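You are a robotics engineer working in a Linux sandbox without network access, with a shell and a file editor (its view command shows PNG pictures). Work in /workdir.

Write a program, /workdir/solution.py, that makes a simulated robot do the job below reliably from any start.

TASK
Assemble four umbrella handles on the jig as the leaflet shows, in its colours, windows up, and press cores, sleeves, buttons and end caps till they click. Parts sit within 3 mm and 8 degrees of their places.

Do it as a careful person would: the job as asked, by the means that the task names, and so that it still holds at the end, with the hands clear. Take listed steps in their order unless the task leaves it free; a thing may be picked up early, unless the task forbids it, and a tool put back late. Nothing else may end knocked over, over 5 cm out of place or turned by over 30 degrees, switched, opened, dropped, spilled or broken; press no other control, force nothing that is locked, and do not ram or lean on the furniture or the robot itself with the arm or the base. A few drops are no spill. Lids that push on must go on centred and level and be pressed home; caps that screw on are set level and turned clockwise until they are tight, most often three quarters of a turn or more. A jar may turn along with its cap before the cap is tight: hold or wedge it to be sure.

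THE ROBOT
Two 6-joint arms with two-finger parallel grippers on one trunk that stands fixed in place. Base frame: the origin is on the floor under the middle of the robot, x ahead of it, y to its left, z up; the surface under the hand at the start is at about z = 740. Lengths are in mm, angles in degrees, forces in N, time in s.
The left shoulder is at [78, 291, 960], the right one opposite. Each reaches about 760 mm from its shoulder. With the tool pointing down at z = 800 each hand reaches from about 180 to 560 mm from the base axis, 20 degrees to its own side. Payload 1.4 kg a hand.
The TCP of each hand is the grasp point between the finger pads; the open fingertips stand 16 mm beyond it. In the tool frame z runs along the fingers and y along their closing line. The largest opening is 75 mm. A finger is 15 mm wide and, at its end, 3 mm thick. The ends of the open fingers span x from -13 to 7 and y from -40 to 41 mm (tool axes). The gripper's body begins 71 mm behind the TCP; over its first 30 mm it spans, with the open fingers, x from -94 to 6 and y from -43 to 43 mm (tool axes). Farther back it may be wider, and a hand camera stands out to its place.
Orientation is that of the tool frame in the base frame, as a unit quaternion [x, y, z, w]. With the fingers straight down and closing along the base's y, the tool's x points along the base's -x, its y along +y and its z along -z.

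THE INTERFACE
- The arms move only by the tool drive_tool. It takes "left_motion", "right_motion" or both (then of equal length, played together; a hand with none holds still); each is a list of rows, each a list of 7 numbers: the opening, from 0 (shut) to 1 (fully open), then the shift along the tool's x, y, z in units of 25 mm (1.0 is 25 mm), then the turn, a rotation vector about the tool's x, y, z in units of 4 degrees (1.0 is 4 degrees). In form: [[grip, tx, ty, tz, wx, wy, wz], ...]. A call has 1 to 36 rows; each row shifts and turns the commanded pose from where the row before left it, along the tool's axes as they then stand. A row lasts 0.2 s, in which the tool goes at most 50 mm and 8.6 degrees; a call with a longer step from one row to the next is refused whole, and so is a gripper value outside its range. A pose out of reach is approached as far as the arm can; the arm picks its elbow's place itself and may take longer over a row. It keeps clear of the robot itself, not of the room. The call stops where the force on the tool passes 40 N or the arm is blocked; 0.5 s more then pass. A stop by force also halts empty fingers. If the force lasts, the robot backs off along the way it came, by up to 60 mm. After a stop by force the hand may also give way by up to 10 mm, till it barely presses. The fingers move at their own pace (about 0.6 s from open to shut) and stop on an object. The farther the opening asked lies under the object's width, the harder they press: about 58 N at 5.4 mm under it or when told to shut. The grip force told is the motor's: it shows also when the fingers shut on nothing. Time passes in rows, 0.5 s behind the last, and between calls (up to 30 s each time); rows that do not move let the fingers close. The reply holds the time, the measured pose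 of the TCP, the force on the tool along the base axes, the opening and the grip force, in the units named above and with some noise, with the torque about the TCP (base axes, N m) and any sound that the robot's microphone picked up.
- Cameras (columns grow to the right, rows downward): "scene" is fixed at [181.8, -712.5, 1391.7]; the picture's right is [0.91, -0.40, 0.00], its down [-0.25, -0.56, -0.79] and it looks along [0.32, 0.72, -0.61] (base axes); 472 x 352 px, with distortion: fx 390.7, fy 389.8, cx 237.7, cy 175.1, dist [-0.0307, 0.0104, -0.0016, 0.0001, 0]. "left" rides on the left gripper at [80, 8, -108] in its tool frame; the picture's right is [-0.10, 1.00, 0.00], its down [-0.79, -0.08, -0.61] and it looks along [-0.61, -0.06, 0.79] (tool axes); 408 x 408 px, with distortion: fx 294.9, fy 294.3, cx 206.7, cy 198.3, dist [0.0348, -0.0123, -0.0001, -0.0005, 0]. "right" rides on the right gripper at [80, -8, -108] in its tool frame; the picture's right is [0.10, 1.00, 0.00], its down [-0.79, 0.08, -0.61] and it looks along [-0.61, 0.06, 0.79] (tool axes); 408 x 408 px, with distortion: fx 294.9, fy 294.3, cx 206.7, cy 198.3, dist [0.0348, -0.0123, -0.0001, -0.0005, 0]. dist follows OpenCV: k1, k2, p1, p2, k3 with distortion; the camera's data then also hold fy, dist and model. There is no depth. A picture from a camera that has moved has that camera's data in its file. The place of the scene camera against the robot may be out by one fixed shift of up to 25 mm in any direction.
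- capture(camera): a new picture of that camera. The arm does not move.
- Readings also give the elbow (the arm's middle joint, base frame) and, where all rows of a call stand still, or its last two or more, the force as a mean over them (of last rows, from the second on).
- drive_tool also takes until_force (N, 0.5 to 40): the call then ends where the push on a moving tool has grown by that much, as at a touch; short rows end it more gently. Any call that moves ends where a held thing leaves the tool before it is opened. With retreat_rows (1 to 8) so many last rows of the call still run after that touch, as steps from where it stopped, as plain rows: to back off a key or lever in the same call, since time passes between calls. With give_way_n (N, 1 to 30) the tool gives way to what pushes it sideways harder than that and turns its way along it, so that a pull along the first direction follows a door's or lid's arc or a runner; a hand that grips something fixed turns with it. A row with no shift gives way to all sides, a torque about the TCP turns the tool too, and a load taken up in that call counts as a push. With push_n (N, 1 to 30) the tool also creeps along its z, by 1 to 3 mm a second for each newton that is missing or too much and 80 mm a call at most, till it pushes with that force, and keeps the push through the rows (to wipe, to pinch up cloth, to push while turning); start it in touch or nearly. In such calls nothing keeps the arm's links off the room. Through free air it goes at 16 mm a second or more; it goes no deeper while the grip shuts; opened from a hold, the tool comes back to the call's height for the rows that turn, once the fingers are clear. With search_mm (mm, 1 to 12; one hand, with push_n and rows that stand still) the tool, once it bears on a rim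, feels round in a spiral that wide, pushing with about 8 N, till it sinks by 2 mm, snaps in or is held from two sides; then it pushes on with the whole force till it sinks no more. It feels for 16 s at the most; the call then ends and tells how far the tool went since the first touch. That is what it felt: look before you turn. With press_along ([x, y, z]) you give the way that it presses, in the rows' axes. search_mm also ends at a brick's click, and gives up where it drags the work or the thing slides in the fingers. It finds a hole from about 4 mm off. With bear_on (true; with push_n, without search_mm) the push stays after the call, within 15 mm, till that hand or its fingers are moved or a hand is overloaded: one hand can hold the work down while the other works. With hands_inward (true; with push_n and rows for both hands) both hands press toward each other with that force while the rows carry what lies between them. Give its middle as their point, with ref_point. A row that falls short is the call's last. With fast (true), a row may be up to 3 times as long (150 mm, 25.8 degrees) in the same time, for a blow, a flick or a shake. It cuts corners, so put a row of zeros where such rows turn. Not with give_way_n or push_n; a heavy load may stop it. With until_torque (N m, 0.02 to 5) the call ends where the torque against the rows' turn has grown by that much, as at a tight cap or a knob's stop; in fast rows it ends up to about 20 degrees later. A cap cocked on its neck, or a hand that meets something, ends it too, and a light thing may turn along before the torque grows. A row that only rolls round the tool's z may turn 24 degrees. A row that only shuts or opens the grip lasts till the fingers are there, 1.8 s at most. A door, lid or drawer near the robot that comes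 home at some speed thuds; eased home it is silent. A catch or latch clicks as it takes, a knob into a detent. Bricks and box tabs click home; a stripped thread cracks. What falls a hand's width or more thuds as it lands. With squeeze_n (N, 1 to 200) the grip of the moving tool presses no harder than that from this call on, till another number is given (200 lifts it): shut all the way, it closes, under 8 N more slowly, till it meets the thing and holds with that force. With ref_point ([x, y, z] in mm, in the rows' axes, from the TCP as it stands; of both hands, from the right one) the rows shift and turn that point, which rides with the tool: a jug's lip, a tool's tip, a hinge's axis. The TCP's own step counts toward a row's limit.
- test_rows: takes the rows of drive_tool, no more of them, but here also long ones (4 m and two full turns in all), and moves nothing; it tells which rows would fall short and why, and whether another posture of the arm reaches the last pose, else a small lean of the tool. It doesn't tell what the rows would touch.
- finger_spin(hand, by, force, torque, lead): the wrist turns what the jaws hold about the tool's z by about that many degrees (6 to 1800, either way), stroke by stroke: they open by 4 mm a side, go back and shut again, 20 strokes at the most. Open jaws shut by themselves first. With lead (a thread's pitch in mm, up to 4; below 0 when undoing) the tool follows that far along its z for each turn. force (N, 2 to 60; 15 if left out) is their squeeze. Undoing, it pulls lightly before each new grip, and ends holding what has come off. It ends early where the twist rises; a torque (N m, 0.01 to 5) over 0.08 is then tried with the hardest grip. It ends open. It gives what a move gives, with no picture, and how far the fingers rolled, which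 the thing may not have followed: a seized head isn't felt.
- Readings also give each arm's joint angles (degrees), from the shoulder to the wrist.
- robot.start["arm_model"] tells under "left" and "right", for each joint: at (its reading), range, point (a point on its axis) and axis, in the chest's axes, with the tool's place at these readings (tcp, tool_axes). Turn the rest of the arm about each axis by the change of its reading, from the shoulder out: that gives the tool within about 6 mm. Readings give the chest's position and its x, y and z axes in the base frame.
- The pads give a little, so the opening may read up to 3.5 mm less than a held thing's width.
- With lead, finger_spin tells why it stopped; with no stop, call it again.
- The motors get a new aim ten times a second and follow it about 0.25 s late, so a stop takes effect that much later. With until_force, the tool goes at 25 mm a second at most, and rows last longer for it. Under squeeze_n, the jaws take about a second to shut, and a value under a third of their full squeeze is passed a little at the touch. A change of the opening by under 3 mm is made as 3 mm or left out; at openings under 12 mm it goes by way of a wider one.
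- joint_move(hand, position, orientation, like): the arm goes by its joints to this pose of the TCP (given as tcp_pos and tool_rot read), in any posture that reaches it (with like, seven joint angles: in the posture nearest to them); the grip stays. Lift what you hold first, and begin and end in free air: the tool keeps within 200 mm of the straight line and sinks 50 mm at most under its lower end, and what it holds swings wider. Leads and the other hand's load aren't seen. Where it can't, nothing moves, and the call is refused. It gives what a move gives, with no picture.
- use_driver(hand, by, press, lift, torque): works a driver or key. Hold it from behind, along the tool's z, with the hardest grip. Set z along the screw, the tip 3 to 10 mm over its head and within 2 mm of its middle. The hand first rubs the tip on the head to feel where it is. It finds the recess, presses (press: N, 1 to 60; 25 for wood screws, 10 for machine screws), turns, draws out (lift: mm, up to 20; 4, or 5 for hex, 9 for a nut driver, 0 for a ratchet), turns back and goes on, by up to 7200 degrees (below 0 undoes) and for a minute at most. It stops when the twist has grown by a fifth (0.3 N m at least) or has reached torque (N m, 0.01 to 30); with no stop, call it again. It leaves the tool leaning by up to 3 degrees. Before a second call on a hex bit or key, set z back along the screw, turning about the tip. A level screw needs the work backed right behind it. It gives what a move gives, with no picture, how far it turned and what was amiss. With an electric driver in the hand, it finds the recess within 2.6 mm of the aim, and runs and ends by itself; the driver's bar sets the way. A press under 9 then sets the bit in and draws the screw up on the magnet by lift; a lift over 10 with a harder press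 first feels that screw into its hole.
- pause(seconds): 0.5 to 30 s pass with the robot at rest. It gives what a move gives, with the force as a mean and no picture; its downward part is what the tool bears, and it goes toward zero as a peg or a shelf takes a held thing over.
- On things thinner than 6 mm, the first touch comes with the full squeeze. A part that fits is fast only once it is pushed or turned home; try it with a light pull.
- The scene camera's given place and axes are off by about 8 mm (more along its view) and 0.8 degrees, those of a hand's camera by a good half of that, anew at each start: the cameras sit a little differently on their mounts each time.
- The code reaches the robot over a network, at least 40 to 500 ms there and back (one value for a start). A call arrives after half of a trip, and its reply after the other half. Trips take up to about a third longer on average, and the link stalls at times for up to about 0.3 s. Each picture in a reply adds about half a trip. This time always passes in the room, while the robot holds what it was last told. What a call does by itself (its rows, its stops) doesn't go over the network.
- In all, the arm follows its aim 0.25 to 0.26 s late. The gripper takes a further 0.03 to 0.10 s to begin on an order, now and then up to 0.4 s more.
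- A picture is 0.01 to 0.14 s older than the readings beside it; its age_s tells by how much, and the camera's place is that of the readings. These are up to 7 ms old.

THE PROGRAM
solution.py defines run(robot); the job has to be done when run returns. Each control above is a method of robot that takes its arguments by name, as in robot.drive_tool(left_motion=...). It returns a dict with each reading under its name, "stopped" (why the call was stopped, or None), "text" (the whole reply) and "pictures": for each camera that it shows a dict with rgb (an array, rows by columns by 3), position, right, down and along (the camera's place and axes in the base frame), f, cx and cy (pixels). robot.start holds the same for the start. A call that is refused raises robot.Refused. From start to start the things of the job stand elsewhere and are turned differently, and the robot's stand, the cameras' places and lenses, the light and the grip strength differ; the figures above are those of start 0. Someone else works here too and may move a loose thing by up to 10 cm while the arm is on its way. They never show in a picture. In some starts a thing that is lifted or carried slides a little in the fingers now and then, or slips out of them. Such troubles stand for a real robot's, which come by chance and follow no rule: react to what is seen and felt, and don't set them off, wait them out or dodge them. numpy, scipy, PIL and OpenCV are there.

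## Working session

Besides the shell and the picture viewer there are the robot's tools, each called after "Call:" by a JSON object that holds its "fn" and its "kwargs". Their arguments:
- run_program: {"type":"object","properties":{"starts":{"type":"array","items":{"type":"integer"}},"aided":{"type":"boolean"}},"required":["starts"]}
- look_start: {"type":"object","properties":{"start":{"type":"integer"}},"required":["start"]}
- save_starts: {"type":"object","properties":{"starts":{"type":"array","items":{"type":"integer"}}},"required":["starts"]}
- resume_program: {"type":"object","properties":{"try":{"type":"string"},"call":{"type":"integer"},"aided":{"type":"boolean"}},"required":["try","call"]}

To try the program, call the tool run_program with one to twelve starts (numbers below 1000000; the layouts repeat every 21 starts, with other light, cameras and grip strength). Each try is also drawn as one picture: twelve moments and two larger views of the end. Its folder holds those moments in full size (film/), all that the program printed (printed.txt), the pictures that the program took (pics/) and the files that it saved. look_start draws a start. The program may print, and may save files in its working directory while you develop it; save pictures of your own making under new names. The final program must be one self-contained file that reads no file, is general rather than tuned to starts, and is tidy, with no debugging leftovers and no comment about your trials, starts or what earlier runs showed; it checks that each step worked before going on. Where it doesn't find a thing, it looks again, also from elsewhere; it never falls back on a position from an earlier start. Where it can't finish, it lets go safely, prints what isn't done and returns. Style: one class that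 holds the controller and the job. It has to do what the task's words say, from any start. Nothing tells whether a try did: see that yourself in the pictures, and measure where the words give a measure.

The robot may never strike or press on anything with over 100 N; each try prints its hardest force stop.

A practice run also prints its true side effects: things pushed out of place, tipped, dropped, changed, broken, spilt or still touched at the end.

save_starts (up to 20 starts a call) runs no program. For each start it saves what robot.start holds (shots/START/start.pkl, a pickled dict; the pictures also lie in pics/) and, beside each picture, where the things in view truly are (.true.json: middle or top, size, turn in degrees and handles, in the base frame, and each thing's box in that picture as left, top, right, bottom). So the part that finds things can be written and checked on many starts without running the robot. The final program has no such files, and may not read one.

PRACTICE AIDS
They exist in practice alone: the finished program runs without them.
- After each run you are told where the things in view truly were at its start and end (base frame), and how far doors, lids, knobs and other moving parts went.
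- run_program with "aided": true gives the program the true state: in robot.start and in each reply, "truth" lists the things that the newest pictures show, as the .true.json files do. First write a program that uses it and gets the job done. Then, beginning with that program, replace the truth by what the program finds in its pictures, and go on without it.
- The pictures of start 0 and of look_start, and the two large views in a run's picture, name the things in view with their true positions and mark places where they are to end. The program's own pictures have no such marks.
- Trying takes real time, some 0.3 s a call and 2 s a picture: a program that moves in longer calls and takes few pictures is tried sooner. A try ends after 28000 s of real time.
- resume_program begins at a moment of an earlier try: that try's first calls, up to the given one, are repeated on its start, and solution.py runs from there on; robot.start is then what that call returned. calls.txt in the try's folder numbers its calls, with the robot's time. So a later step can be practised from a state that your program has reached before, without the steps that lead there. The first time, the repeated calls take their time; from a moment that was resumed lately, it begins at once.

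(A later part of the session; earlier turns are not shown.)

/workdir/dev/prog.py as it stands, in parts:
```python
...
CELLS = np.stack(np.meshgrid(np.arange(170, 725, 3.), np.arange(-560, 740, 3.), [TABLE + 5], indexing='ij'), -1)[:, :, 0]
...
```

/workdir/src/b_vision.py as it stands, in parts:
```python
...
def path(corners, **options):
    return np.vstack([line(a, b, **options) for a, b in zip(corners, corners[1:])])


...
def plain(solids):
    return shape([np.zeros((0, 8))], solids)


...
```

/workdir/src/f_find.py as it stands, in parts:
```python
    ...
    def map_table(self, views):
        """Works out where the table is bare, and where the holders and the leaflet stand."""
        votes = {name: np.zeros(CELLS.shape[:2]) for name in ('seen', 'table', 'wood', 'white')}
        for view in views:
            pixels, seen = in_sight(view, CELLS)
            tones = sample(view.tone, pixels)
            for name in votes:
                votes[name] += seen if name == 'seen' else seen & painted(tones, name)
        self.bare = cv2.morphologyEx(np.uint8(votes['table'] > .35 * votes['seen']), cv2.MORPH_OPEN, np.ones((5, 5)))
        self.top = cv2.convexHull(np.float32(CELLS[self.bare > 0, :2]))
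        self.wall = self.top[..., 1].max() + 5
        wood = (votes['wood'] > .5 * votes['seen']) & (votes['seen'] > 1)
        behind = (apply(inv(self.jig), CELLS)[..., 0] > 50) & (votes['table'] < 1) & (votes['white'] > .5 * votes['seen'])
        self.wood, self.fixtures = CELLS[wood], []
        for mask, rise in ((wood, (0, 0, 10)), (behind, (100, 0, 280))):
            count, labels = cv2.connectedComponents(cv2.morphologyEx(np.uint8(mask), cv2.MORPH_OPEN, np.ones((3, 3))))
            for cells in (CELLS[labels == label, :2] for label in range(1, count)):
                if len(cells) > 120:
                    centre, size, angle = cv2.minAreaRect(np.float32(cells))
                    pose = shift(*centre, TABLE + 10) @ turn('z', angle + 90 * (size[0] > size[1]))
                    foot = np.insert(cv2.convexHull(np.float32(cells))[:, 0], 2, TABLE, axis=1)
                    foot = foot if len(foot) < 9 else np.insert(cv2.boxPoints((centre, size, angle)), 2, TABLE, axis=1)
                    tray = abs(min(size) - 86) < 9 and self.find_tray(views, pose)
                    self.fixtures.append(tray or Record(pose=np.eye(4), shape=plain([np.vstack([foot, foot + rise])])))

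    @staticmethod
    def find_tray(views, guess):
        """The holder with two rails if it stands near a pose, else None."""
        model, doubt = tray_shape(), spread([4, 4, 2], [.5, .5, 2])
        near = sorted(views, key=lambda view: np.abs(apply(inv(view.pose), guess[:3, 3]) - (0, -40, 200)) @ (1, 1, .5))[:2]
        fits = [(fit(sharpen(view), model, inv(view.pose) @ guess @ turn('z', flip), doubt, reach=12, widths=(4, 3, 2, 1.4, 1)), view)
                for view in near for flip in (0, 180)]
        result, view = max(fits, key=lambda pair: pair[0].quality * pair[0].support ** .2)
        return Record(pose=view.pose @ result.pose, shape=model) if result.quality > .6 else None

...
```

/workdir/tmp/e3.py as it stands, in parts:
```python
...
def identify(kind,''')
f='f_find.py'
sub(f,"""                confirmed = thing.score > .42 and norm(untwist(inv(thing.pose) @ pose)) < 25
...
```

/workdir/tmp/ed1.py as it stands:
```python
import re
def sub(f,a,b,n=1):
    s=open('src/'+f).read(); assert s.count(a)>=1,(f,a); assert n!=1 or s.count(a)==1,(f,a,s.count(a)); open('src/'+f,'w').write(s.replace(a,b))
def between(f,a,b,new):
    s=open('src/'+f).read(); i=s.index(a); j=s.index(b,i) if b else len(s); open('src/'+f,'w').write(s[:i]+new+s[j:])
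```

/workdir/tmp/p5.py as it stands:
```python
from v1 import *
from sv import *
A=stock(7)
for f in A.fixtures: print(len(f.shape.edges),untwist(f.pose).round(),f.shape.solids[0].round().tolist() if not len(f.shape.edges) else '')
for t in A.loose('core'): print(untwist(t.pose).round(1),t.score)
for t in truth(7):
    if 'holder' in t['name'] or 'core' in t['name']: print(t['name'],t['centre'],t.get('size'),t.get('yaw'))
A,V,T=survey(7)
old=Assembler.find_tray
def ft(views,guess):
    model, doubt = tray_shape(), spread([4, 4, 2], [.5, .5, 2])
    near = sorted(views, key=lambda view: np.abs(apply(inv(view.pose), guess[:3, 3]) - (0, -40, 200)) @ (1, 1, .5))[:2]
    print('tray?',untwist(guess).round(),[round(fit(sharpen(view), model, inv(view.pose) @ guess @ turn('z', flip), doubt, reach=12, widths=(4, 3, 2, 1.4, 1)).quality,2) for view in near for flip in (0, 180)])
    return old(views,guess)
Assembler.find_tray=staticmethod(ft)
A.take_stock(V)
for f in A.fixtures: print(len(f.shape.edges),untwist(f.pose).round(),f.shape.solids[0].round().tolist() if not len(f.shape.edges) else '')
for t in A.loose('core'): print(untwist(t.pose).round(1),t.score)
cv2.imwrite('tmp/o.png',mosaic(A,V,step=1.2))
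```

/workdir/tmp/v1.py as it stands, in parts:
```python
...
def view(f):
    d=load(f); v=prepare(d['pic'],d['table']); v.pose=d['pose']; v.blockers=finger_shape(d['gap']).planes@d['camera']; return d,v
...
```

```bash
cd /workdir && cat src/h_handle.py
```

```text
    # ------------------------------------------------------------------------------ taking and putting down

    def blockers(self, view, skip=None):
        """The planes of the held part and of the loose things near the camera, in its frame."""
        arm, planes = self.arms[view.hand], [np.zeros((0, 20, 4))]
        for thing in self.loose():
            pose = inv(arm.camera) @ arm.grip if thing is arm.held else inv(view.pose) @ thing.pose
            if thing is not skip and norm(pose[:3, 3]) < 260:
                planes.append(thing.kind.shape.planes @ inv(pose))
        return np.vstack(planes)

    def locate(self, thing, view):
        """Corrects a thing's pose by a view; gives the fit's quality."""
        guess, doubt = inv(view.pose) @ thing.pose, thing.doubt + spread(.7, .3)
        reach = min(30, 2.5 * np.sqrt(np.trace(doubt[:3, :3])) * view.lens['f'] / guess[2, 3])
        result = fit(sharpen(view, *thing.kind.contrast), thing.kind.shape, guess, doubt, self.blockers(view, thing), reach)
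        thing.pose, thing.doubt = view.pose @ result.pose, inv(inv(doubt) + result.information / 4)
        return result.quality

    def feel_floor(self, thing, view):
        """Lowers the open fingers till they stand beside a flat part, which tells its height better than a picture."""
        self.move(view.hand, [shift(z=-13) @ self.tool(view.hand)], FEELING)
        rise = self.lowest(view.hand, self.tool(view.hand)) + thing.kind.rests[0][2, 3] - thing.pose[2, 3]
        sight = (thing.pose - view.pose)[:3, 3]
        if -5.5 < rise < 4:
            thing.pose = shift(*sight * rise / sight[2]) @ thing.pose
        return rise

    def note_grip(self, hand, thing, grasp):
        """Works out how a part sits in the fingers that have just shut on it and squared it."""
        arm = self.arms[hand]
        grip = inv(self.tool(hand)) @ thing.pose
        if thing.kind.round:
            axis = grip[:3, 0]
            correction = np.cross(axis, unit(axis * (1, 0, 1)))
            turns = np.diag([.7, 1., .7]) ** 2 + 9 * np.outer(axis, axis)
        else:
            correction = np.cross(grip[:3, :3] @ grasp[:3, 1], (0, 1, 0))
            turns = np.diag([.8, 1.5, .8]) ** 2
        grip[:3, :3] = cv2.Rodrigues(correction)[0] @ grip[:3, :3]
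        grip[1, 3] = inv(grasp)[1, 3]
        doubt, back = spread([1.2, .35, 1.2], 0), adjoint(frame(grip[:3, :3].T))
        doubt[3:, 3:] = turns
        arm.held, arm.grip, arm.grip_quality = thing, grip, .6
        arm.first_grip, arm.grip_doubt = grip, back @ doubt @ back.T

    def check_grip(self, view):
        """Corrects where the held part sits in the fingers, also after a slide."""
        arm = self.arms[view.hand]
        if arm.gap < 4:
            raise RuntimeError('the %s has slipped out of the fingers' % arm.held.kind.name)
        kind, guess = arm.held.kind, inv(arm.camera) @ arm.first_grip
        sharp = sharpen(view, *kind.contrast)
        result = fit(sharp, kind.shape, guess, arm.grip_doubt, widths=(2.5, 2, 1.4, 1, 1), start=inv(arm.camera) @ arm.grip)
        if result.quality < .8 * arm.grip_quality:
            back = adjoint(frame(arm.grip[:3, :3].T))
            slid = fit(sharp, kind.shape, guess, back @ spread([3, .5, 3], [1.5, 7, 1.5]) @ back.T + 4 * arm.grip_doubt,
                       reach=16, widths=(4, 3, 2, 1.4, 1, 1))
            shares = [coloured(view, option.pose, kind.patch, arm.held.colour) for option in (result, slid)]
            if slid.quality > result.quality + .12 and shares[1] > shares[0] - .02:
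                result, arm.first_grip = slid, arm.camera @ slid.pose
                arm.grip_doubt = arm.grip_doubt + spread(.5, .5)
        arm.grip, arm.grip_quality = arm.camera @ result.pose, (arm.grip_quality + result.quality) / 2
        return result.quality

    def pick(self, thing, plan, exact):
        """Takes a part; for an exact grasp the fingers have to find it as wide as it should be."""
        hand, arm, back = plan.hand, self.arms[plan.hand], adjoint(inv(plan.symmetry))
        thing.pose, thing.doubt = plan.start, back @ thing.doubt @ back.T
        self.failures.append(plan.start @ plan.grasp)
        self.make_room(hand)
        arm.opening = min(75, plan.width + 30)
        up = self.way_up(hand, plan.start @ plan.grasp)
        self.travel(hand, shift(*55 * up) @ thing.pose @ plan.grasp)
        for height, opening, pace in ((26, arm.opening, .4), (2, plan.opening, .2)):
            if self.locate(thing, self.look(hand)) < .25:
                raise RuntimeError('the %s is not where it was seen' % thing.kind.name)
            arm.opening = opening
            self.move(hand, [shift(*height * up) @ thing.pose @ plan.grasp], pace)
        view = self.look(hand)
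        self.locate(thing, view)
        if exact and thing.kind.name == 'button':
            self.feel_floor(thing, view)
        if self.settle(hand, thing.pose @ plan.grasp, (1.2, 1, .8, 2.5, 2.5, 2.5)) > 5:
            raise RuntimeError('the fingers do not get round the ' + thing.kind.name)
        gap = self.set_fingers(hand, 0)
        if gap < 4 or exact and not -3.5 < gap - plan.width < 1.2:
            self.set_fingers(hand, plan.opening)
            raise RuntimeError('the fingers missed the ' + thing.kind.name)
        self.note_grip(hand, thing, plan.grasp)
        self.move(hand, [shift(*35 * up) @ self.tool(hand)], .3)
        self.check_grip(self.look(hand))
        self.failures.pop()

    def let_go(self, hand):
        """Opens the fingers a little and lifts them off the part."""
        arm = self.arms[hand]
        thing, arm.held = arm.held, None
        thing.pose = self.tool(hand) @ arm.grip
        self.drive({hand: [(self.neutral(hand), 1.)]})
        self.set_fingers(hand, arm.gap + 9)
        arm.opening += 8 * thing.kind.round
        self.move(hand, [shift(*30 * self.way_up(hand, self.tool(hand))) @ self.tool(hand)], .3)

    def put_down(self, hand, targets, extra):
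        """Puts the held part down at the best of some poses, or else where it came from."""
        arm = self.arms[hand]
        scene, poses = self.surroundings(arm.held), np.vstack([targets, [arm.held.pose]]) @ inv(arm.grip)
        costs = np.r_[self.awkwardness(hand, poses[:-1]) + extra, 50]
        best = np.argsort(costs)[:15]
        goal = poses[best[np.argmin(costs[best] + np.minimum(self.crowding(hand, shift(z=1) @ poses[best], arm.gap + 9, scene), 15))]]
        self.travel(hand, shift(z=20) @ goal)
        self.move(hand, [shift(z=6) @ goal], .2)
        self.settle(hand, shift(z=5) @ goal, (3, 3, 3, 3, 3, 4), tries=2)
        self.move(hand, [shift(z=-4) @ goal], FEELING)
        self.let_go(hand)

    # ------------------------------------------------------------------------------ fitting

    def sight(self, hand):
        """Measures the held part and the jig in one picture."""
        view = self.look(hand)
        self.check_grip(view)
        self.sight_jig(view, self.blockers(view))

    def offset(self, hand, slot):
        """How far the held part's nose is before its place at the seat, and how far to each side."""
        arm = self.arms[hand]
        kind = arm.held.kind
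        nose = apply(inv(self.seat(kind, slot)) @ self.tool(hand) @ arm.grip, kind.way * kind.nose) - kind.way * kind.nose
        return -nose @ kind.way, nose[kind.way == 0]

    def aim(self, hand, slot, back, aside=(0, 0)):
        """The tool's pose that has the held part so far before its seat."""
        arm, place = self.arms[hand], np.zeros(3)
        place[arm.held.kind.way == 0] = aside
        return self.seat(arm.held.kind, slot, back) @ shift(*place) @ inv(arm.grip)

    def axes(self, kind):
        """The way a kind of part goes in, and the two directions across it."""
        return np.array([kind.way, *np.eye(3)[kind.way == 0]]) @ self.jig[:3, :3].T

    def slide(self, hand, slot, goal):
        """Moves the tool slowly toward a pose; gives how far before its seat the held part then is."""
        self.move(hand, [goal], FEELING)
        return self.offset(hand, slot)[0]

    def tap(self, hand, slot):
        """Moves the held part straight on till a little beyond where it meets its mate."""
        kind = self.arms[hand].held.kind
        length = self.offset(hand, slot)[0] - kind.entry + 5
        return self.slide(hand, slot, shift(*self.axes(kind)[0] * length) @ self.tool(hand))

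    def note_touch(self, hand, excess):
        """The held part touched so much sooner than expected, so it sits that much farther along the camera's line of sight."""
        arm = self.arms[hand]
        sight, way = (arm.grip - arm.camera)[:3, 3], self.axes(arm.held.kind)[0] @ self.tool(hand)[:3, :3]
        arm.first_grip = arm.grip = shift(*sight * np.clip(excess, -3, 3) / (sight @ way)) @ arm.grip
        arm.grip_doubt = spread(.15, .7)

    def enter(self, hand, slot, belief):
        """Feels the held part into its mate, each time where that is likeliest after the misses so far."""
        arm = self.arms[hand]
        kind = arm.held.kind

        def passes(aside):
            return 1 / (1 + (norm((ASIDES - aside[..., None, :]) / kind.play, axis=-1) / .9) ** 6)

        nose, rim, drift = shift(*kind.way * kind.nose), kind.entry, np.array([.6 * (kind.name == 'catch'), 0])
        for attempt in range(12):
            aside = ASIDES[np.argmax(passes(ASIDES) @ belief)]
            self.move(hand, [self.aim(hand, slot, rim + 3, aside - drift)], .15)
            for _ in range(1 + (attempt == 0)):
                self.sight(hand)
                goal = self.aim(hand, slot, rim + 2, aside - drift)
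                self.settle(hand, goal @ arm.grip @ nose, kind.tolerance, arm.grip @ nose, 4)
            places = [self.offset(hand, slot)[1]]
            left = self.tap(hand, slot)
            places.append(self.offset(hand, slot)[1])
            rim = np.clip(left, rim, kind.entry + 2.5 * kind.round)
            inside = max(kind.inside, rim - 3.2)
            if left > inside or kind.name == 'button':
                self.nudge(hand, self.axes(kind), 2.2, 1.3)
            if kind.round and inside < self.offset(hand, slot)[0] < rim - .8:
                self.nudge(hand, self.axes(kind), 4.5, 3)
            if self.offset(hand, slot)[0] < inside:
                return aside
            drift = np.clip(drift + .35 * (places[1] - aside), -3, 3)
            belief *= np.prod(1 - .5 * passes(np.array([places[1], self.offset(hand, slot)[1]])), axis=0)
            if kind.name == 'catch' and attempt == 0:
                self.note_touch(hand, .7 * (left - kind.entry))
        raise RuntimeError('the %s does not go in' % kind.name)

    def advance(self, hand, slot, aside):
        """Slides the held part on as far as it goes, a sleeve riding high over the catch; tells whether it is at its seat."""
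        kind, left, stalls = self.arms[hand].held.kind, self.offset(hand, slot)[0], 0
        while left > kind.short + 2.5 and stalls < (5 if left > kind.short + 4 else 1):
            place = aside + np.array([.8 * (0, 0, 1, -1, 0)[stalls], kind.lift * (1 + .6 * stalls) * (left > 4)])
            before, left = left, self.slide(hand, slot, self.aim(hand, slot, max(left - 8, kind.short - 2), place))
            if left > max(before - 2, kind.short + 2.5):
                self.nudge(hand, self.axes(kind), 2.5 + .5 * stalls, 1.5 + 1.5 * stalls)
                left = self.offset(hand, slot)[0]
            if left > max(before - 1.5, kind.short + 2.5):
                stalls += 1
                if kind.lift and left > 4:
                    left = min(left, self.slide(hand, slot, self.aim(hand, slot, left + 3, place + (0, 1))))
        return left < kind.short + 6

    def press_harder(self, hand):
        """Takes a core or sleeve on its mate anew, with the fingers leaning more along it to spare the wrist, and presses again."""
        arm = self.arms[hand]
        kind, pose = arm.held.kind, self.tool(hand) @ arm.grip
        lean = np.degrees(np.arcsin(self.tool(hand)[:3, 2] @ pose[:3, 0]))
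        pitches = np.arange(lean + 6, 50, 3)
        if kind.name == 'cap' or not len(pitches):
            return False
        pivot = self.tool(hand) @ inv(PAD)
        tools = np.array([pivot @ turn('y', lean - pitch) @ PAD for pitch in pitches])
        costs = self.awkwardness(hand, tools) + self.crowding(hand, tools, arm.gap + 12, self.surroundings(arm.held)) - pitches / 5
        if np.isinf(costs.min()):
            return False
        self.set_fingers(hand, arm.gap + 12)
        self.move(hand, [tools[np.argmin(costs)]], .2)
        self.settle(hand, tools[np.argmin(costs)], (1.5, 1, 1.5, 3, 3, 3), tries=3)
        self.set_fingers(hand, 0)
        arm.first_grip = arm.grip = inv(self.tool(hand)) @ pose
        return self.press(hand, self.axes(kind))

    def mount(self, hand, slot):
        """Puts the held part in its place and sees that it is home."""
        thing = self.arms[hand].held
        kind, clicks = thing.kind, self.clicks
        self.travel(hand, shift(z=12) @ self.aim(hand, slot, kind.clear))
        self.sight(hand)
        if kind.round:
            self.move(hand, [self.aim(hand, slot, kind.clear)], .3)
        self.move(hand, [self.aim(hand, slot, kind.entry + 9, (-12 * (kind.name == 'button'), 0))], .25)
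        self.sight(hand)
        belief = (1 + ((ASIDES - kind.aside) ** 2).sum(1) / 2) ** -2.5
        if kind.name == 'button':
            self.move(hand, [self.aim(hand, slot, kind.entry + 3, (-12, 0))], .2)
            self.note_touch(hand, self.tap(hand, slot) - kind.entry)
            self.slide(hand, slot, shift(z=4) @ self.tool(hand))
            self.enter(hand, slot, belief)
            self.let_go(hand)
            if not self.persist(partial(self.press_button, hand, thing, slot, clicks), 2):
                self.turn_over(thing, slot)
            return
        for _ in range(3):
            if self.advance(hand, slot, self.enter(hand, slot, belief)):
                if kind.name == 'catch':
                    self.let_go(hand)
                    self.check_catch(hand, thing, slot)
                    return
                if self.clicks > clicks or self.press(hand, self.axes(kind)) or self.press_harder(hand):
                    self.note_fitted(thing, slot)
                    self.let_go(hand)
                    return
        raise RuntimeError('the %s does not go home' % kind.name)

    def poke(self, hand, place):
        """Shuts the fingers and sets their tips on a place from above."""
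        self.set_fingers(hand, 0)
        pose = pinch(frame(self.tool(hand)[:3, :3]), place)
        self.move(hand, [shift(z=5) @ pose], .25)
        self.settle(hand, shift(z=4) @ pose, (1.5, 1, 2, 4, 4, 6), tries=3)
        self.move(hand, [shift(z=-9) @ self.tool(hand)], FEELING)

    def press_button(self, hand, thing, slot, clicks):
        """Presses a button that lies in its window with the fingertips; tells whether it has clicked."""
        if self.clicks == clicks:
            view = self.look(hand)
            self.sight_jig(view, self.blockers(view))
            self.poke(hand, apply(self.seat(thing.kind, slot), (0, 0, 5.5)))
            self.nudge(hand, self.axes(thing.kind), 4, 2)
            self.press(hand, self.axes(thing.kind))
            self.move(hand, [shift(*30 * self.way_up(hand, self.tool(hand))) @ self.tool(hand)], .3)
            self.set_fingers(hand, 40)
        if self.clicks > clicks:
            self.note_fitted(thing, slot)
        return self.clicks > clicks

    def turn_over(self, thing, slot):
        """Takes out a button that won't click.  Its faces look alike, so only this shows that it lies upside down."""
        thing.pose, thing.doubt, thing.sides = self.seat(thing.kind, slot, 1) @ turn('x', 180), spread(1.5, 3), 2
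        self.persist(partial(self.shift_aside, thing, slot), 3)

    def note_fitted(self, thing, slot):
        thing.slot, model = slot, plain(thing.kind.shape.solids) if thing.kind.name == 'catch' else thing.kind.shape
        self.work = combine([(np.eye(4), self.work), (shift(y=PEGS[slot]) @ shift(*thing.kind.seat), model)])

    def check_catch(self, hand, thing, slot):
        """Looks whether a catch has dropped to its seat, and taps it down if it stands too high."""
        for _ in range(3):
            view, seat = self.look(hand), self.seat(thing.kind, slot)
            self.sight_jig(view, thing.kind.shape.planes @ inv(inv(view.pose) @ seat))
            sharp, core = sharpen(view, *thing.kind.contrast), self.work.planes @ inv(inv(view.pose) @ self.jig)
            result = max((fit(sharp, thing.kind.shape, inv(view.pose) @ self.seat(thing.kind, slot, height), spread([.5, .7, 1.5], 2), core)
                          for height in (0, 3, 6, 9, 12)), key=lambda result: result.quality)
            height = apply(inv(self.seat(thing.kind, slot)), (view.pose @ result.pose)[:3, 3])[2]
            if coloured(view, result.pose, thing.kind.patch[-1:], 'beige') < .25:
                raise RuntimeError('the catch is not in its slot')
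            if height < 2.5:
                self.note_fitted(thing, slot)
                return
            self.poke(hand, apply(seat, (0, 0, height + 12)))
            for above, pace in ((10, FEELING), (42, .3)):
                self.move(hand, [pinch(frame(self.tool(hand)[:3, :3]), apply(seat, (0, 0, above)))], pace)
            self.set_fingers(hand, 40)
        raise RuntimeError('the catch does not go down')
```

```bash
cd /workdir && cat src/g_plan.py src/i_job.py
```

```text
    # ------------------------------------------------------------------------------ choosing grasps

    def seat(self, kind, slot, back=0.):
        return self.jig @ shift(y=PEGS[slot]) @ shift(*(kind.seat - back * kind.way))

    def way_up(self, hand, poses):
        """How the tool leaves poses, for each mm of height: straight up if the arm reaches so, else along the fingers."""
        upright = self.angles(hand, shift(z=55) @ poses)[1] > -1
        return np.where(upright[..., None], (0., 0, 1), poses[..., :3, 2] / np.minimum(poses[..., 2:3, 2], -.4))

    def crowding(self, hand, poses, openings, scene):
        """The cost of how near to other things the hand comes at poses and on its way down to them."""
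        points = hand_points(openings) @ np.swapaxes(poses[:, :3, :3], 1, 2) + poses[:, None, :3, 3]
        gaps = distance(points + np.multiply.outer((0, 11, 24), self.way_up(hand, poses)[:, None]), scene)
        worst = (gaps - np.minimum(.05 * (16 - SKIN[:, 2]), 5)).min((0, 2))
        return np.where(worst < -2, np.inf, .3 * np.maximum(0, 3.5 - worst) ** 2 + 6 * np.maximum(0, -worst))

    def awkwardness(self, hand, poses):
        """The cost of tool poses for an arm: near its limits, the trunk or the room's wall, or leaning sideways."""
        low = (poses[..., 2, :] @ BULGES).min(-1) < TABLE + 5
        costs, possible = np.full(low.shape, np.inf), ~low & (poses[..., 2, 2] < -.4) & (np.abs(poses[..., 2, 1]) < .62)
        poses = poses[possible]
        backed = [self.angles(hand, pose)[1] for pose in (poses, shift(z=45) @ poses, poses @ shift(z=-50))]
        room = np.minimum(backed[0], np.maximum(backed[1] + 4, backed[2] + 2))
        camera, body = poses @ (80, 0, -108, 1), poses @ (-38, 0, -53, 1)
        gaps = [norm(np.maximum(centre[:, [0, 2]] - TRUNK_EDGE, 0), axis=1) - radius for centre, radius in ((camera, 29), (body, 77))]
        wrist = (poses @ (-44, 0, -240, 1))[:, :2]
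        forearm = wrist + 135 * unit(wrist - base_of(hand)[:2, 3])
        gaps += [self.wall + 8 - y for y in (forearm[:, 1], camera[:, 1] + 45, body[:, 1] + 75)]
        gap = np.min(gaps + [norm(camera[:, :2] - base_of(hand)[:2, 3], axis=1) - 95], axis=0)
        cost = (np.maximum(14 - room, 0) / 8) ** 2 + (np.maximum(30 - gap, 0) / 10) ** 2 + (poses[:, 2, 1] / .33) ** 2
        costs[possible] = np.where((room < 1) | (gap < 8), np.inf, cost)
        return costs

    def distrust(self, poses):
        """The cost of tool poses that are like those of grasps which came to nothing."""
        return sum(8 * np.exp(-(((poses - failure)[:, :3] / (.4, .4, .4, 15)) ** 2).sum((1, 2))) for failure in self.failures)

    def plan(self, thing, grasps, targets, extra=0.):
        """The cheapest of some grasps that takes a thing to one of the target poses, or None."""
        scene, best, limit = self.surroundings(thing), None, 60.
        for hand, symmetry in product(HANDS, grasps.symmetries[:thing.sides]):
            start = thing.pose @ symmetry
            poses = start @ grasps.poses
            costs = grasps.costs + self.awkwardness(hand, poses) + self.distrust(poses)
            for batch in np.array_split(np.argsort(costs), len(costs) // 200 + 1):
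                batch = batch[costs[batch] + np.min(extra) < limit]
                if not len(batch):
                    break
                crowding = np.array([self.crowding(hand, poses[batch], grasps.widths[batch] + play, scene) + (14 - play) / 5
                                     for play in (14, 8)])
                for cost, narrow, number in sorted(zip(costs[batch] + crowding.min(0), crowding.argmin(0), batch)):
                    if cost + np.min(extra) >= limit:
                        break
                    ends, width = targets @ grasps.poses[number], grasps.widths[number]
                    totals = cost + self.awkwardness(hand, ends) + extra
                    rows = np.argsort(totals)[:3]
                    if totals[rows[0]] < limit:
                        total = (totals[rows] + self.crowding(hand, shift(z=4) @ ends[rows], width + 8, scene)).min()
                        if total < limit:
                            limit, best = total - .1, Record(cost=total, hand=hand, symmetry=symmetry, start=start, width=width,
                                                             grasp=grasps.poses[number], opening=width + 14 - 6 * narrow)
        return best

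    def in_the_way(self, place, margin=0.):
        """Whether a place is where the handles will be, or behind them."""
        x, y, _ = apply(inv(self.jig), place)
        return -122 - margin < x < 140 and abs(y) < 160 + margin

    def shortlist(self, places, rest, grasps, goals, extra):
        """The best poses for a part that lies so at one of some places, with the cost of taking it on to a goal."""
        poses = np.array([shift(*place[:2], TABLE) @ turn('z', yaw) @ rest for place in places for yaw in range(-180, 180, 15)])
        onward = np.full(len(poses), 30.)
        for hand, symmetry in product(HANDS, grasps.symmetries[:4]):
            heights = (rest @ symmetry @ grasps.poses)[:, 2]
            usable = np.flatnonzero((heights[:, 2] < -.62) & (np.abs(heights[:, 1]) < .4) & (heights @ (0, 0, 16, 1) > 3)
                                    & ((heights @ BULGES).min(1) > 5))
            costs = grasps.costs[usable] + (self.awkwardness(hand, goals[:, None] @ grasps.poses[usable]) + extra[:, None]).min(0)
            for cost, number in sorted(zip(costs, usable))[:6]:
                if cost < onward.min() + 3:
                    onward = np.minimum(onward, cost + self.awkwardness(hand, poses @ symmetry @ grasps.poses[number]))
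        best = np.argsort(onward + self.chance.uniform(0, 2, len(poses)))[:150]
        return poses[best], onward[best]

    def stopovers(self, thing, slot):
        """Poses on the bare table for a thing, and the cost of going on from each: upright ones, then ones as it lies now.

        A round part that has rolled is turned back by steps, and a button that lies upside down is put on its side first.
        """
        kind, scene = thing.kind, self.surroundings(thing)
        room = 3 * cv2.distanceTransform(np.pad(self.bare, 1), cv2.DIST_L2, 3)[1:-1, 1:-1]
        need = 26 + .45 * np.sqrt(kind.area[1])
        ring = need * np.vstack([arc(0, radius, count=12)[:, [1, 2, 0]] for radius in (.3, .65, 1)])
        places = [place for place in CELLS[:150:9, ::9][room[:150:9, ::9] > .7 * need]
                  if not self.in_the_way(place, need - 15) and distance(place + ring, scene).min() > 4]
        if not places:
            raise RuntimeError('there is no room on the table')
        poses, onward = self.shortlist(places, kind.rests[0], kind.fitting, self.seat(kind, slot, kind.short)[None], np.zeros(1))
        targets = np.vstack([poses @ inv(kind.rests[0]) @ tilt for tilt in kind.tilts])
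        extra = np.concatenate([onward] + [onward + 3] * (len(kind.tilts) - 1))
        rest = grounded(kind.shape, frame(thing.pose[:3, :3]))
        upright = max((rest @ symmetry)[2, 2] for symmetry in kind.grasps.symmetries[:thing.sides])
        if kind.round and upright < .8:
            roll = np.degrees(np.arctan2(rest[2, 1], rest[2, 2]))
            return (poses @ turn('x', roll - 38 * np.sign(roll)), onward), None
        if kind.round or upright > .95:
            return (targets, extra), (poses @ turn('x', 180 * (rest[2, 2] < 0)), onward)
        if upright < -.9:
            side, tipped = (grounded(kind.shape, turn('x', angle)) for angle in (90, 110))
            targets, extra = self.shortlist(places, side, kind.grasps, targets[::5], extra[::5])
            targets = targets @ inv(side) @ tipped
        poses, onward = self.shortlist(places, rest, kind.grasps, targets[::5], extra[::5])
        return (np.vstack([targets, poses]), np.r_[extra, onward + 5]), (poses, onward + 5)

    def plan_stopover(self, thing, slot):
        """The best way to put a thing down elsewhere: a plan or None, with its targets and their costs."""
        square, rough = self.stopovers(thing, slot)
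        options = [(self.plan(thing, thing.kind.grasps, *square), *square)]
        if not thing.kind.round and not (options[0][0] and options[0][0].cost < rough[1].min() + 9):
            grasps = grasp_set(rough_grasps(thing.kind.shape, thing.pose), [np.eye(4)])
            options.append((self.plan(thing, grasps, *rough), *rough))
        return min(options, key=lambda option: option[0].cost if option[0] else np.inf)

    # ------------------------------------------------------------------------------ the job

    def shift_aside(self, thing, slot, direct=None):
        """Puts a thing upright on the bare table, unless taking it straight to the jig is easier; tells whether it did."""
        plan, targets, extra = self.plan_stopover(thing, slot)
        if direct and (plan is None or direct.cost < plan.cost + 4):
            return False
        if plan is None:
            raise RuntimeError('no hand can take the ' + thing.kind.name)
        self.pick(thing, plan, False)
        self.put_down(plan.hand, targets, extra)
        return True

    def recover(self):
        """Puts down what a hand holds, and lifts both hands clear."""
        for hand, arm in self.arms.items():
            if arm.held and (arm.held.slot is not None or self.set_fingers(hand, 0) < 4):
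                arm.held.pose, arm.held = frame(None, np.r_[self.tool(hand)[:2, 3], TABLE + 10]), None
            if arm.held:
                slot = min(range(4), key=lambda slot: norm(self.offset(hand, slot)[1]))
                left, aside = self.offset(hand, slot)
                if left < arm.held.kind.clear and norm(aside) < 15:
                    self.move(hand, [self.aim(hand, slot, arm.held.kind.clear, aside)], .2)
                self.put_down(hand, *self.stopovers(arm.held, slot)[0])
            self.move(hand, [self.above(hand, self.tool(hand))], .4)

    def persist(self, step, tries):
        """Repeats a step till it reports that it is done, recovering after each trouble; tells whether it got done."""
        for _ in range(tries):
            try:
                if step():
                    return True
            except (RuntimeError, self.robot.Refused) as trouble:
                print('Trying again:', trouble)
                for _ in range(3):
                    with suppress(RuntimeError, self.robot.Refused):
                        self.recover()
                        break
                else:
                    raise
        return False

    def complete(self):
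        """Whether every part is on the jig or known to lie somewhere."""
        return not any(self.wanted(kind, colour) for kind in self.kinds.values() for colour in kind.colours)

    def find_all(self):
        self.survey()
        for thing in self.loose():
            if thing.score < .6:
                self.inspect(thing)
        return self.complete()

    def clear_jig(self):
        """Moves away the catches and buttons that the handles would cover or screen."""
        for thing in self.loose('catch') + self.loose('button'):
            if self.in_the_way(thing.pose[:3, 3]):
                if not self.inspect(thing):
                    self.find_all()
                    return False
                if self.in_the_way(thing.pose[:3, 3]):
                    nearest = np.argmin(np.abs(PEGS - apply(inv(self.jig), thing.pose[:3, 3])[1]))
                    self.shift_aside(thing, nearest if thing.kind.name == 'catch' else BUTTONS.index(thing.colour))
        return not any(self.in_the_way(thing.pose[:3, 3]) for thing in self.loose('catch') + self.loose('button'))

    def fitted(self, kind, slot):
        return any(thing.kind is kind and thing.slot == slot for thing in self.things)

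    def fit_part(self, kind, slot):
        """One go at getting a part onto the jig; tells whether it is there."""
        if self.fitted(kind, slot):
            return True
        if not self.loose(kind.name, kind.colours[slot]):
            self.survey()
        target = self.seat(kind, slot, kind.short)[None]

        def effort(thing):
            plan = self.plan(thing, kind.fitting, target)
            return plan.cost if plan else 50 + norm((thing.pose - target[0])[:3, 3])

        things = self.loose(kind.name, kind.colours[slot])
        thing = min(things, key=effort, default=None)
        if thing and self.inspect(thing):
            plan = self.plan(thing, kind.fitting, target)
            if plan and plan.cost < 4 or not self.shift_aside(thing, slot, plan):
                self.pick(thing, plan, True)
                self.mount(plan.hand, slot)
        return self.fitted(kind, slot)

    def assemble(self):
        """Does each step of the leaflet for all four handles before the next, and says what is left undone."""
        slots = list(range(4))
        try:
            self.persist(self.find_all, 3)
            for kind in self.kinds.values():
                if kind.name in ('core', 'sleeve'):
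                    self.persist(self.clear_jig, 8)
                for slot in slots[:]:
                    if not self.persist(partial(self.fit_part, kind, slot), 14):
                        slots.remove(slot)
            for hand in HANDS:
                self.persist(lambda: self.park(hand) or True, 2)
        except (RuntimeError, self.robot.Refused) as trouble:
            print('Stopped:', trouble)
        missing = ['%s of handle %d' % (kind.name, slot + 1) for kind in self.kinds.values() for slot in range(4) if not self.fitted(kind, slot)]
        print('Not done: ' + ', '.join(missing) if missing else 'All four handles are assembled.')


def run(robot):
    Assembler(robot).assemble()
```

```bash
cd /workdir && cat > tmp/e30.py <<'EOF'
import sys; sys.path.insert(0,'tmp')
from ed1 import *
sub('f_find.py',"""        self.wood, self.fixtures = CELLS[wood], []
""","""        self.wood, self.fixtures, trays = CELLS[wood], [], []
""")
sub('f_find.py',"""                    tray = abs(min(size) - 86) < 9 and self.find_tray(views, pose)
                    self.fixtures.append(tray or Record(pose=np.eye(4), shape=plain([np.vstack([foot, foot + rise])])))
""","""                    trays.append(abs(min(size) - 86) < 9 and self.find_tray(views, pose))
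                    self.fixtures.append(Record(pose=np.eye(4), shape=plain([np.vstack([foot, foot + rise])])))
        if any(trays):
            best = np.argmax([tray.quality if tray else 0 for tray in trays])
            self.fixtures[best] = trays[best]
""")
sub('f_find.py',"return Record(pose=view.pose @ result.pose, shape=model) if","return Record(pose=view.pose @ result.pose, shape=model, quality=result.quality) if")
EOF
python tmp/e30.py && python build.py && rm -f tmp/stock7.pkl && python tmp/p5.py; cat dev/sv.py; cat tmp/p1.py
```

```text
import sys;sys.path.insert(0,'/workdir/dev')
from dv import *
import json
SETS={0:'020',1:'020',3:'020',5:'020',8:'020',10:'020',11:'020',13:'020',14:'020',2:'021',4:'021',6:'021',16:'021',18:'021',7:'011',9:'011',12:'011',15:'011',17:'011',19:'011'}
class Fake:
    def __init__(s,start): s.start=start
    def capture(s,camera): return dict(pictures={camera:s.d['pic']})
def truth(s,D=()):
    T=[]
    for t in sum([json.load(open(f))['things'] for f in glob.glob(f'/workdir/shots/{s%21}/pics/*.true.json')],[])+sum([d['truth'] or [] for d in D],[]):
        if not any(t['name']==o['name'] and norm(np.subtract(t['centre'],o['centre']))<5 for o in T): T.append(t)
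    return T
def survey(s,run=None,cls=None):
    run=run or SETS[s]; R=f'/workdir/runs/{run}_start{s}/'
    D=[dict(load(f),f=f) for f in sorted(glob.glob(R+'cap*')) if 'survey' in f or 'jig' in f]
    A=(cls or Assembler)(Fake(load(R+'start.pkl')))
    if run=='011':
        e,dd,cams=load('/workdir/dev/est011.pkl')[s]
        for h in HANDS: A.arms[h].table=cams[h]
    else:
        st=load(R+'state_setup.pkl'); e,dd=st['errors'],st['doubt']
        for h in HANDS: A.arms[h].camera=st['arms'][h].camera; A.arms[h].table=st['arms'][h].table
    A.errors,A.doubt=e,dd; V=[]
    for d in D:
        A.robot.d=d; a=A.arms[d['h']]; a.command=d['c']; a.gap=d['gap']; v=A.look(d['h']); v.f=d['f']; V.append(v)
    if run=='011':
        for h in HANDS: A.calibrate_camera(h,[v for v in V if v.hand==h][:6]); A.balance_colours(h,[v for v in V if v.hand==h])
    return A,V,truth(s,D)
def mosaic(A,V,x0=170,x1=780,y0=-620,y1=680,step=2.,z=745):
    X,Y=np.meshgrid(np.arange(x1,x0,-step),np.arange(y1,y0,-step),indexing='ij'); G=np.stack([X,Y,0*X+z],-1)
    out=np.zeros(X.shape+(3,)); best=np.zeros(X.shape)
    for v in V:
        P=apply(inv(v.pose),G); u=project(v.lens,P); hand=cover(v,[apply(inv(A.arms[v.hand].camera),q) for q in finger_shape(v.gap).solids],3)
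        ok=(P[...,2]>50)&(u>0).all(-1)&(u<407).all(-1)&(sample(hand.astype(np.uint8),u,0)==0)&(norm(P[...,:2],axis=-1)<1.1*P[...,2])
        w=ok*(v.pose[2,3]-z)/norm(P,axis=-1)**2; m=w>best; best[m]=w[m]; out[m]=sample(v.rgb,u)[m]
    return np.ascontiguousarray(np.clip(out[...,::-1]*1.15,0,255).astype(np.uint8))
def stock(s):
    A=Assembler.__new__(Assembler); vars(A).update(load(f'/workdir/tmp/stock{s}.pkl')); K=part_kinds()
    for k in K: vars(A.kinds[k]).update(vars(K[k]))
    return A
from v1 import *
from sv import *
def tilt(P): return np.degrees(np.arccos(abs(P[2,2])))
def desc(p): return '-' if p is None else '%s%.1f'%(p.hand[0],p.cost)
for s in map(int,sys.argv[1:]):
    A=stock(s); A.wall=A.jig[1,3]+590; A.bare=np.pad(A.bare,((0,0),(0,CELLS.shape[1]-A.bare.shape[1]))); A.failures=[]
    for t in A.things: t.sides=None
    for a in A.arms.values(): a.anchor=a.joints
    t0=time.time(); out=[]
    def stage(th,slot,direct=None):
        p,tg,ex=A.plan_stopover(th,slot)
        if direct and (p is None or direct.cost<p.cost+4): return ''
        rough=p and np.abs(p.grasp[:3,1]).max()<.999 and not th.kind.round
        out.append('<%s%s%s:%s%s>'%(th.colour[:3],th.kind.name[0].upper(),'@%d,%d,t%d'%(*th.pose[:2,3],tilt(th.pose)) if not p or p.cost>8 else '',desc(p),'R' if rough else ''))
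        if p:
            T=tg[np.argmin(A.awkwardness(p.hand,tg@p.grasp)+ex)]
            th.pose=shift(*T[:2,3],TABLE)@turn('z',np.degrees(np.arctan2(T[1,0],T[0,0])))@th.kind.rests[0] if tilt(T)<30 else T
        return 'ok' if p else ''
    for th in A.loose('catch')+A.loose('button'):
        if A.in_the_way(th.pose[:3,3]): stage(th,np.argmin(np.abs(PEGS-apply(inv(A.jig),th.pose[:3,3])[1])) if th.kind.name=='catch' else BUTTONS.index(th.colour))
    for kind in A.kinds.values():
        out.append('|')
        for slot in range(4):
            tg=A.seat(kind,slot,kind.short)[None]; L=A.loose(kind.name,kind.colours[slot])
            if not L: out.append('NONE'); continue
            P=[A.plan(th,kind.fitting,tg) for th in L]; k=np.argmin([p.cost if p else 50+norm((th.pose-tg[0])[:3,3]) for p,th in zip(P,L)]); th,p=L[k],P[k]
            for _ in range(3):
                if not(p and p.cost<4) and stage(th,slot,p): p=A.plan(th,kind.fitting,tg)
                else: break
            if not p or p.cost>3: out.append(desc(p).replace('-','FAIL'))
            th.slot=slot; A.work=combine([(np.eye(4),A.work),(shift(y=PEGS[slot])@shift(*kind.seat),kind.shape)])
    print(s,' '.join(out),'%.0fs'%(time.time()-t0),flush=True)Traceback (most recent call last):
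  File "/workdir/tmp/p5.py", line 3, in <module>
    A=stock(7)
  File "/workdir/dev/sv.py", line 38, in stock
    A=Assembler.__new__(Assembler); vars(A).update(load(f'/workdir/tmp/stock{s}.pkl')); K=part_kinds()
                                                   ~~~~^^^^^^^^^^^^^^^^^^^^^^^^^^^^^^
  File "/workdir/dev/dv.py", line 6, in load
    def load(f): return pickle.load(open(f,'rb'))
                                    ~~~~^^^^^^^^
FileNotFoundError: [Errno 2] No such file or directory: '/workdir/tmp/stock7.pkl'
```

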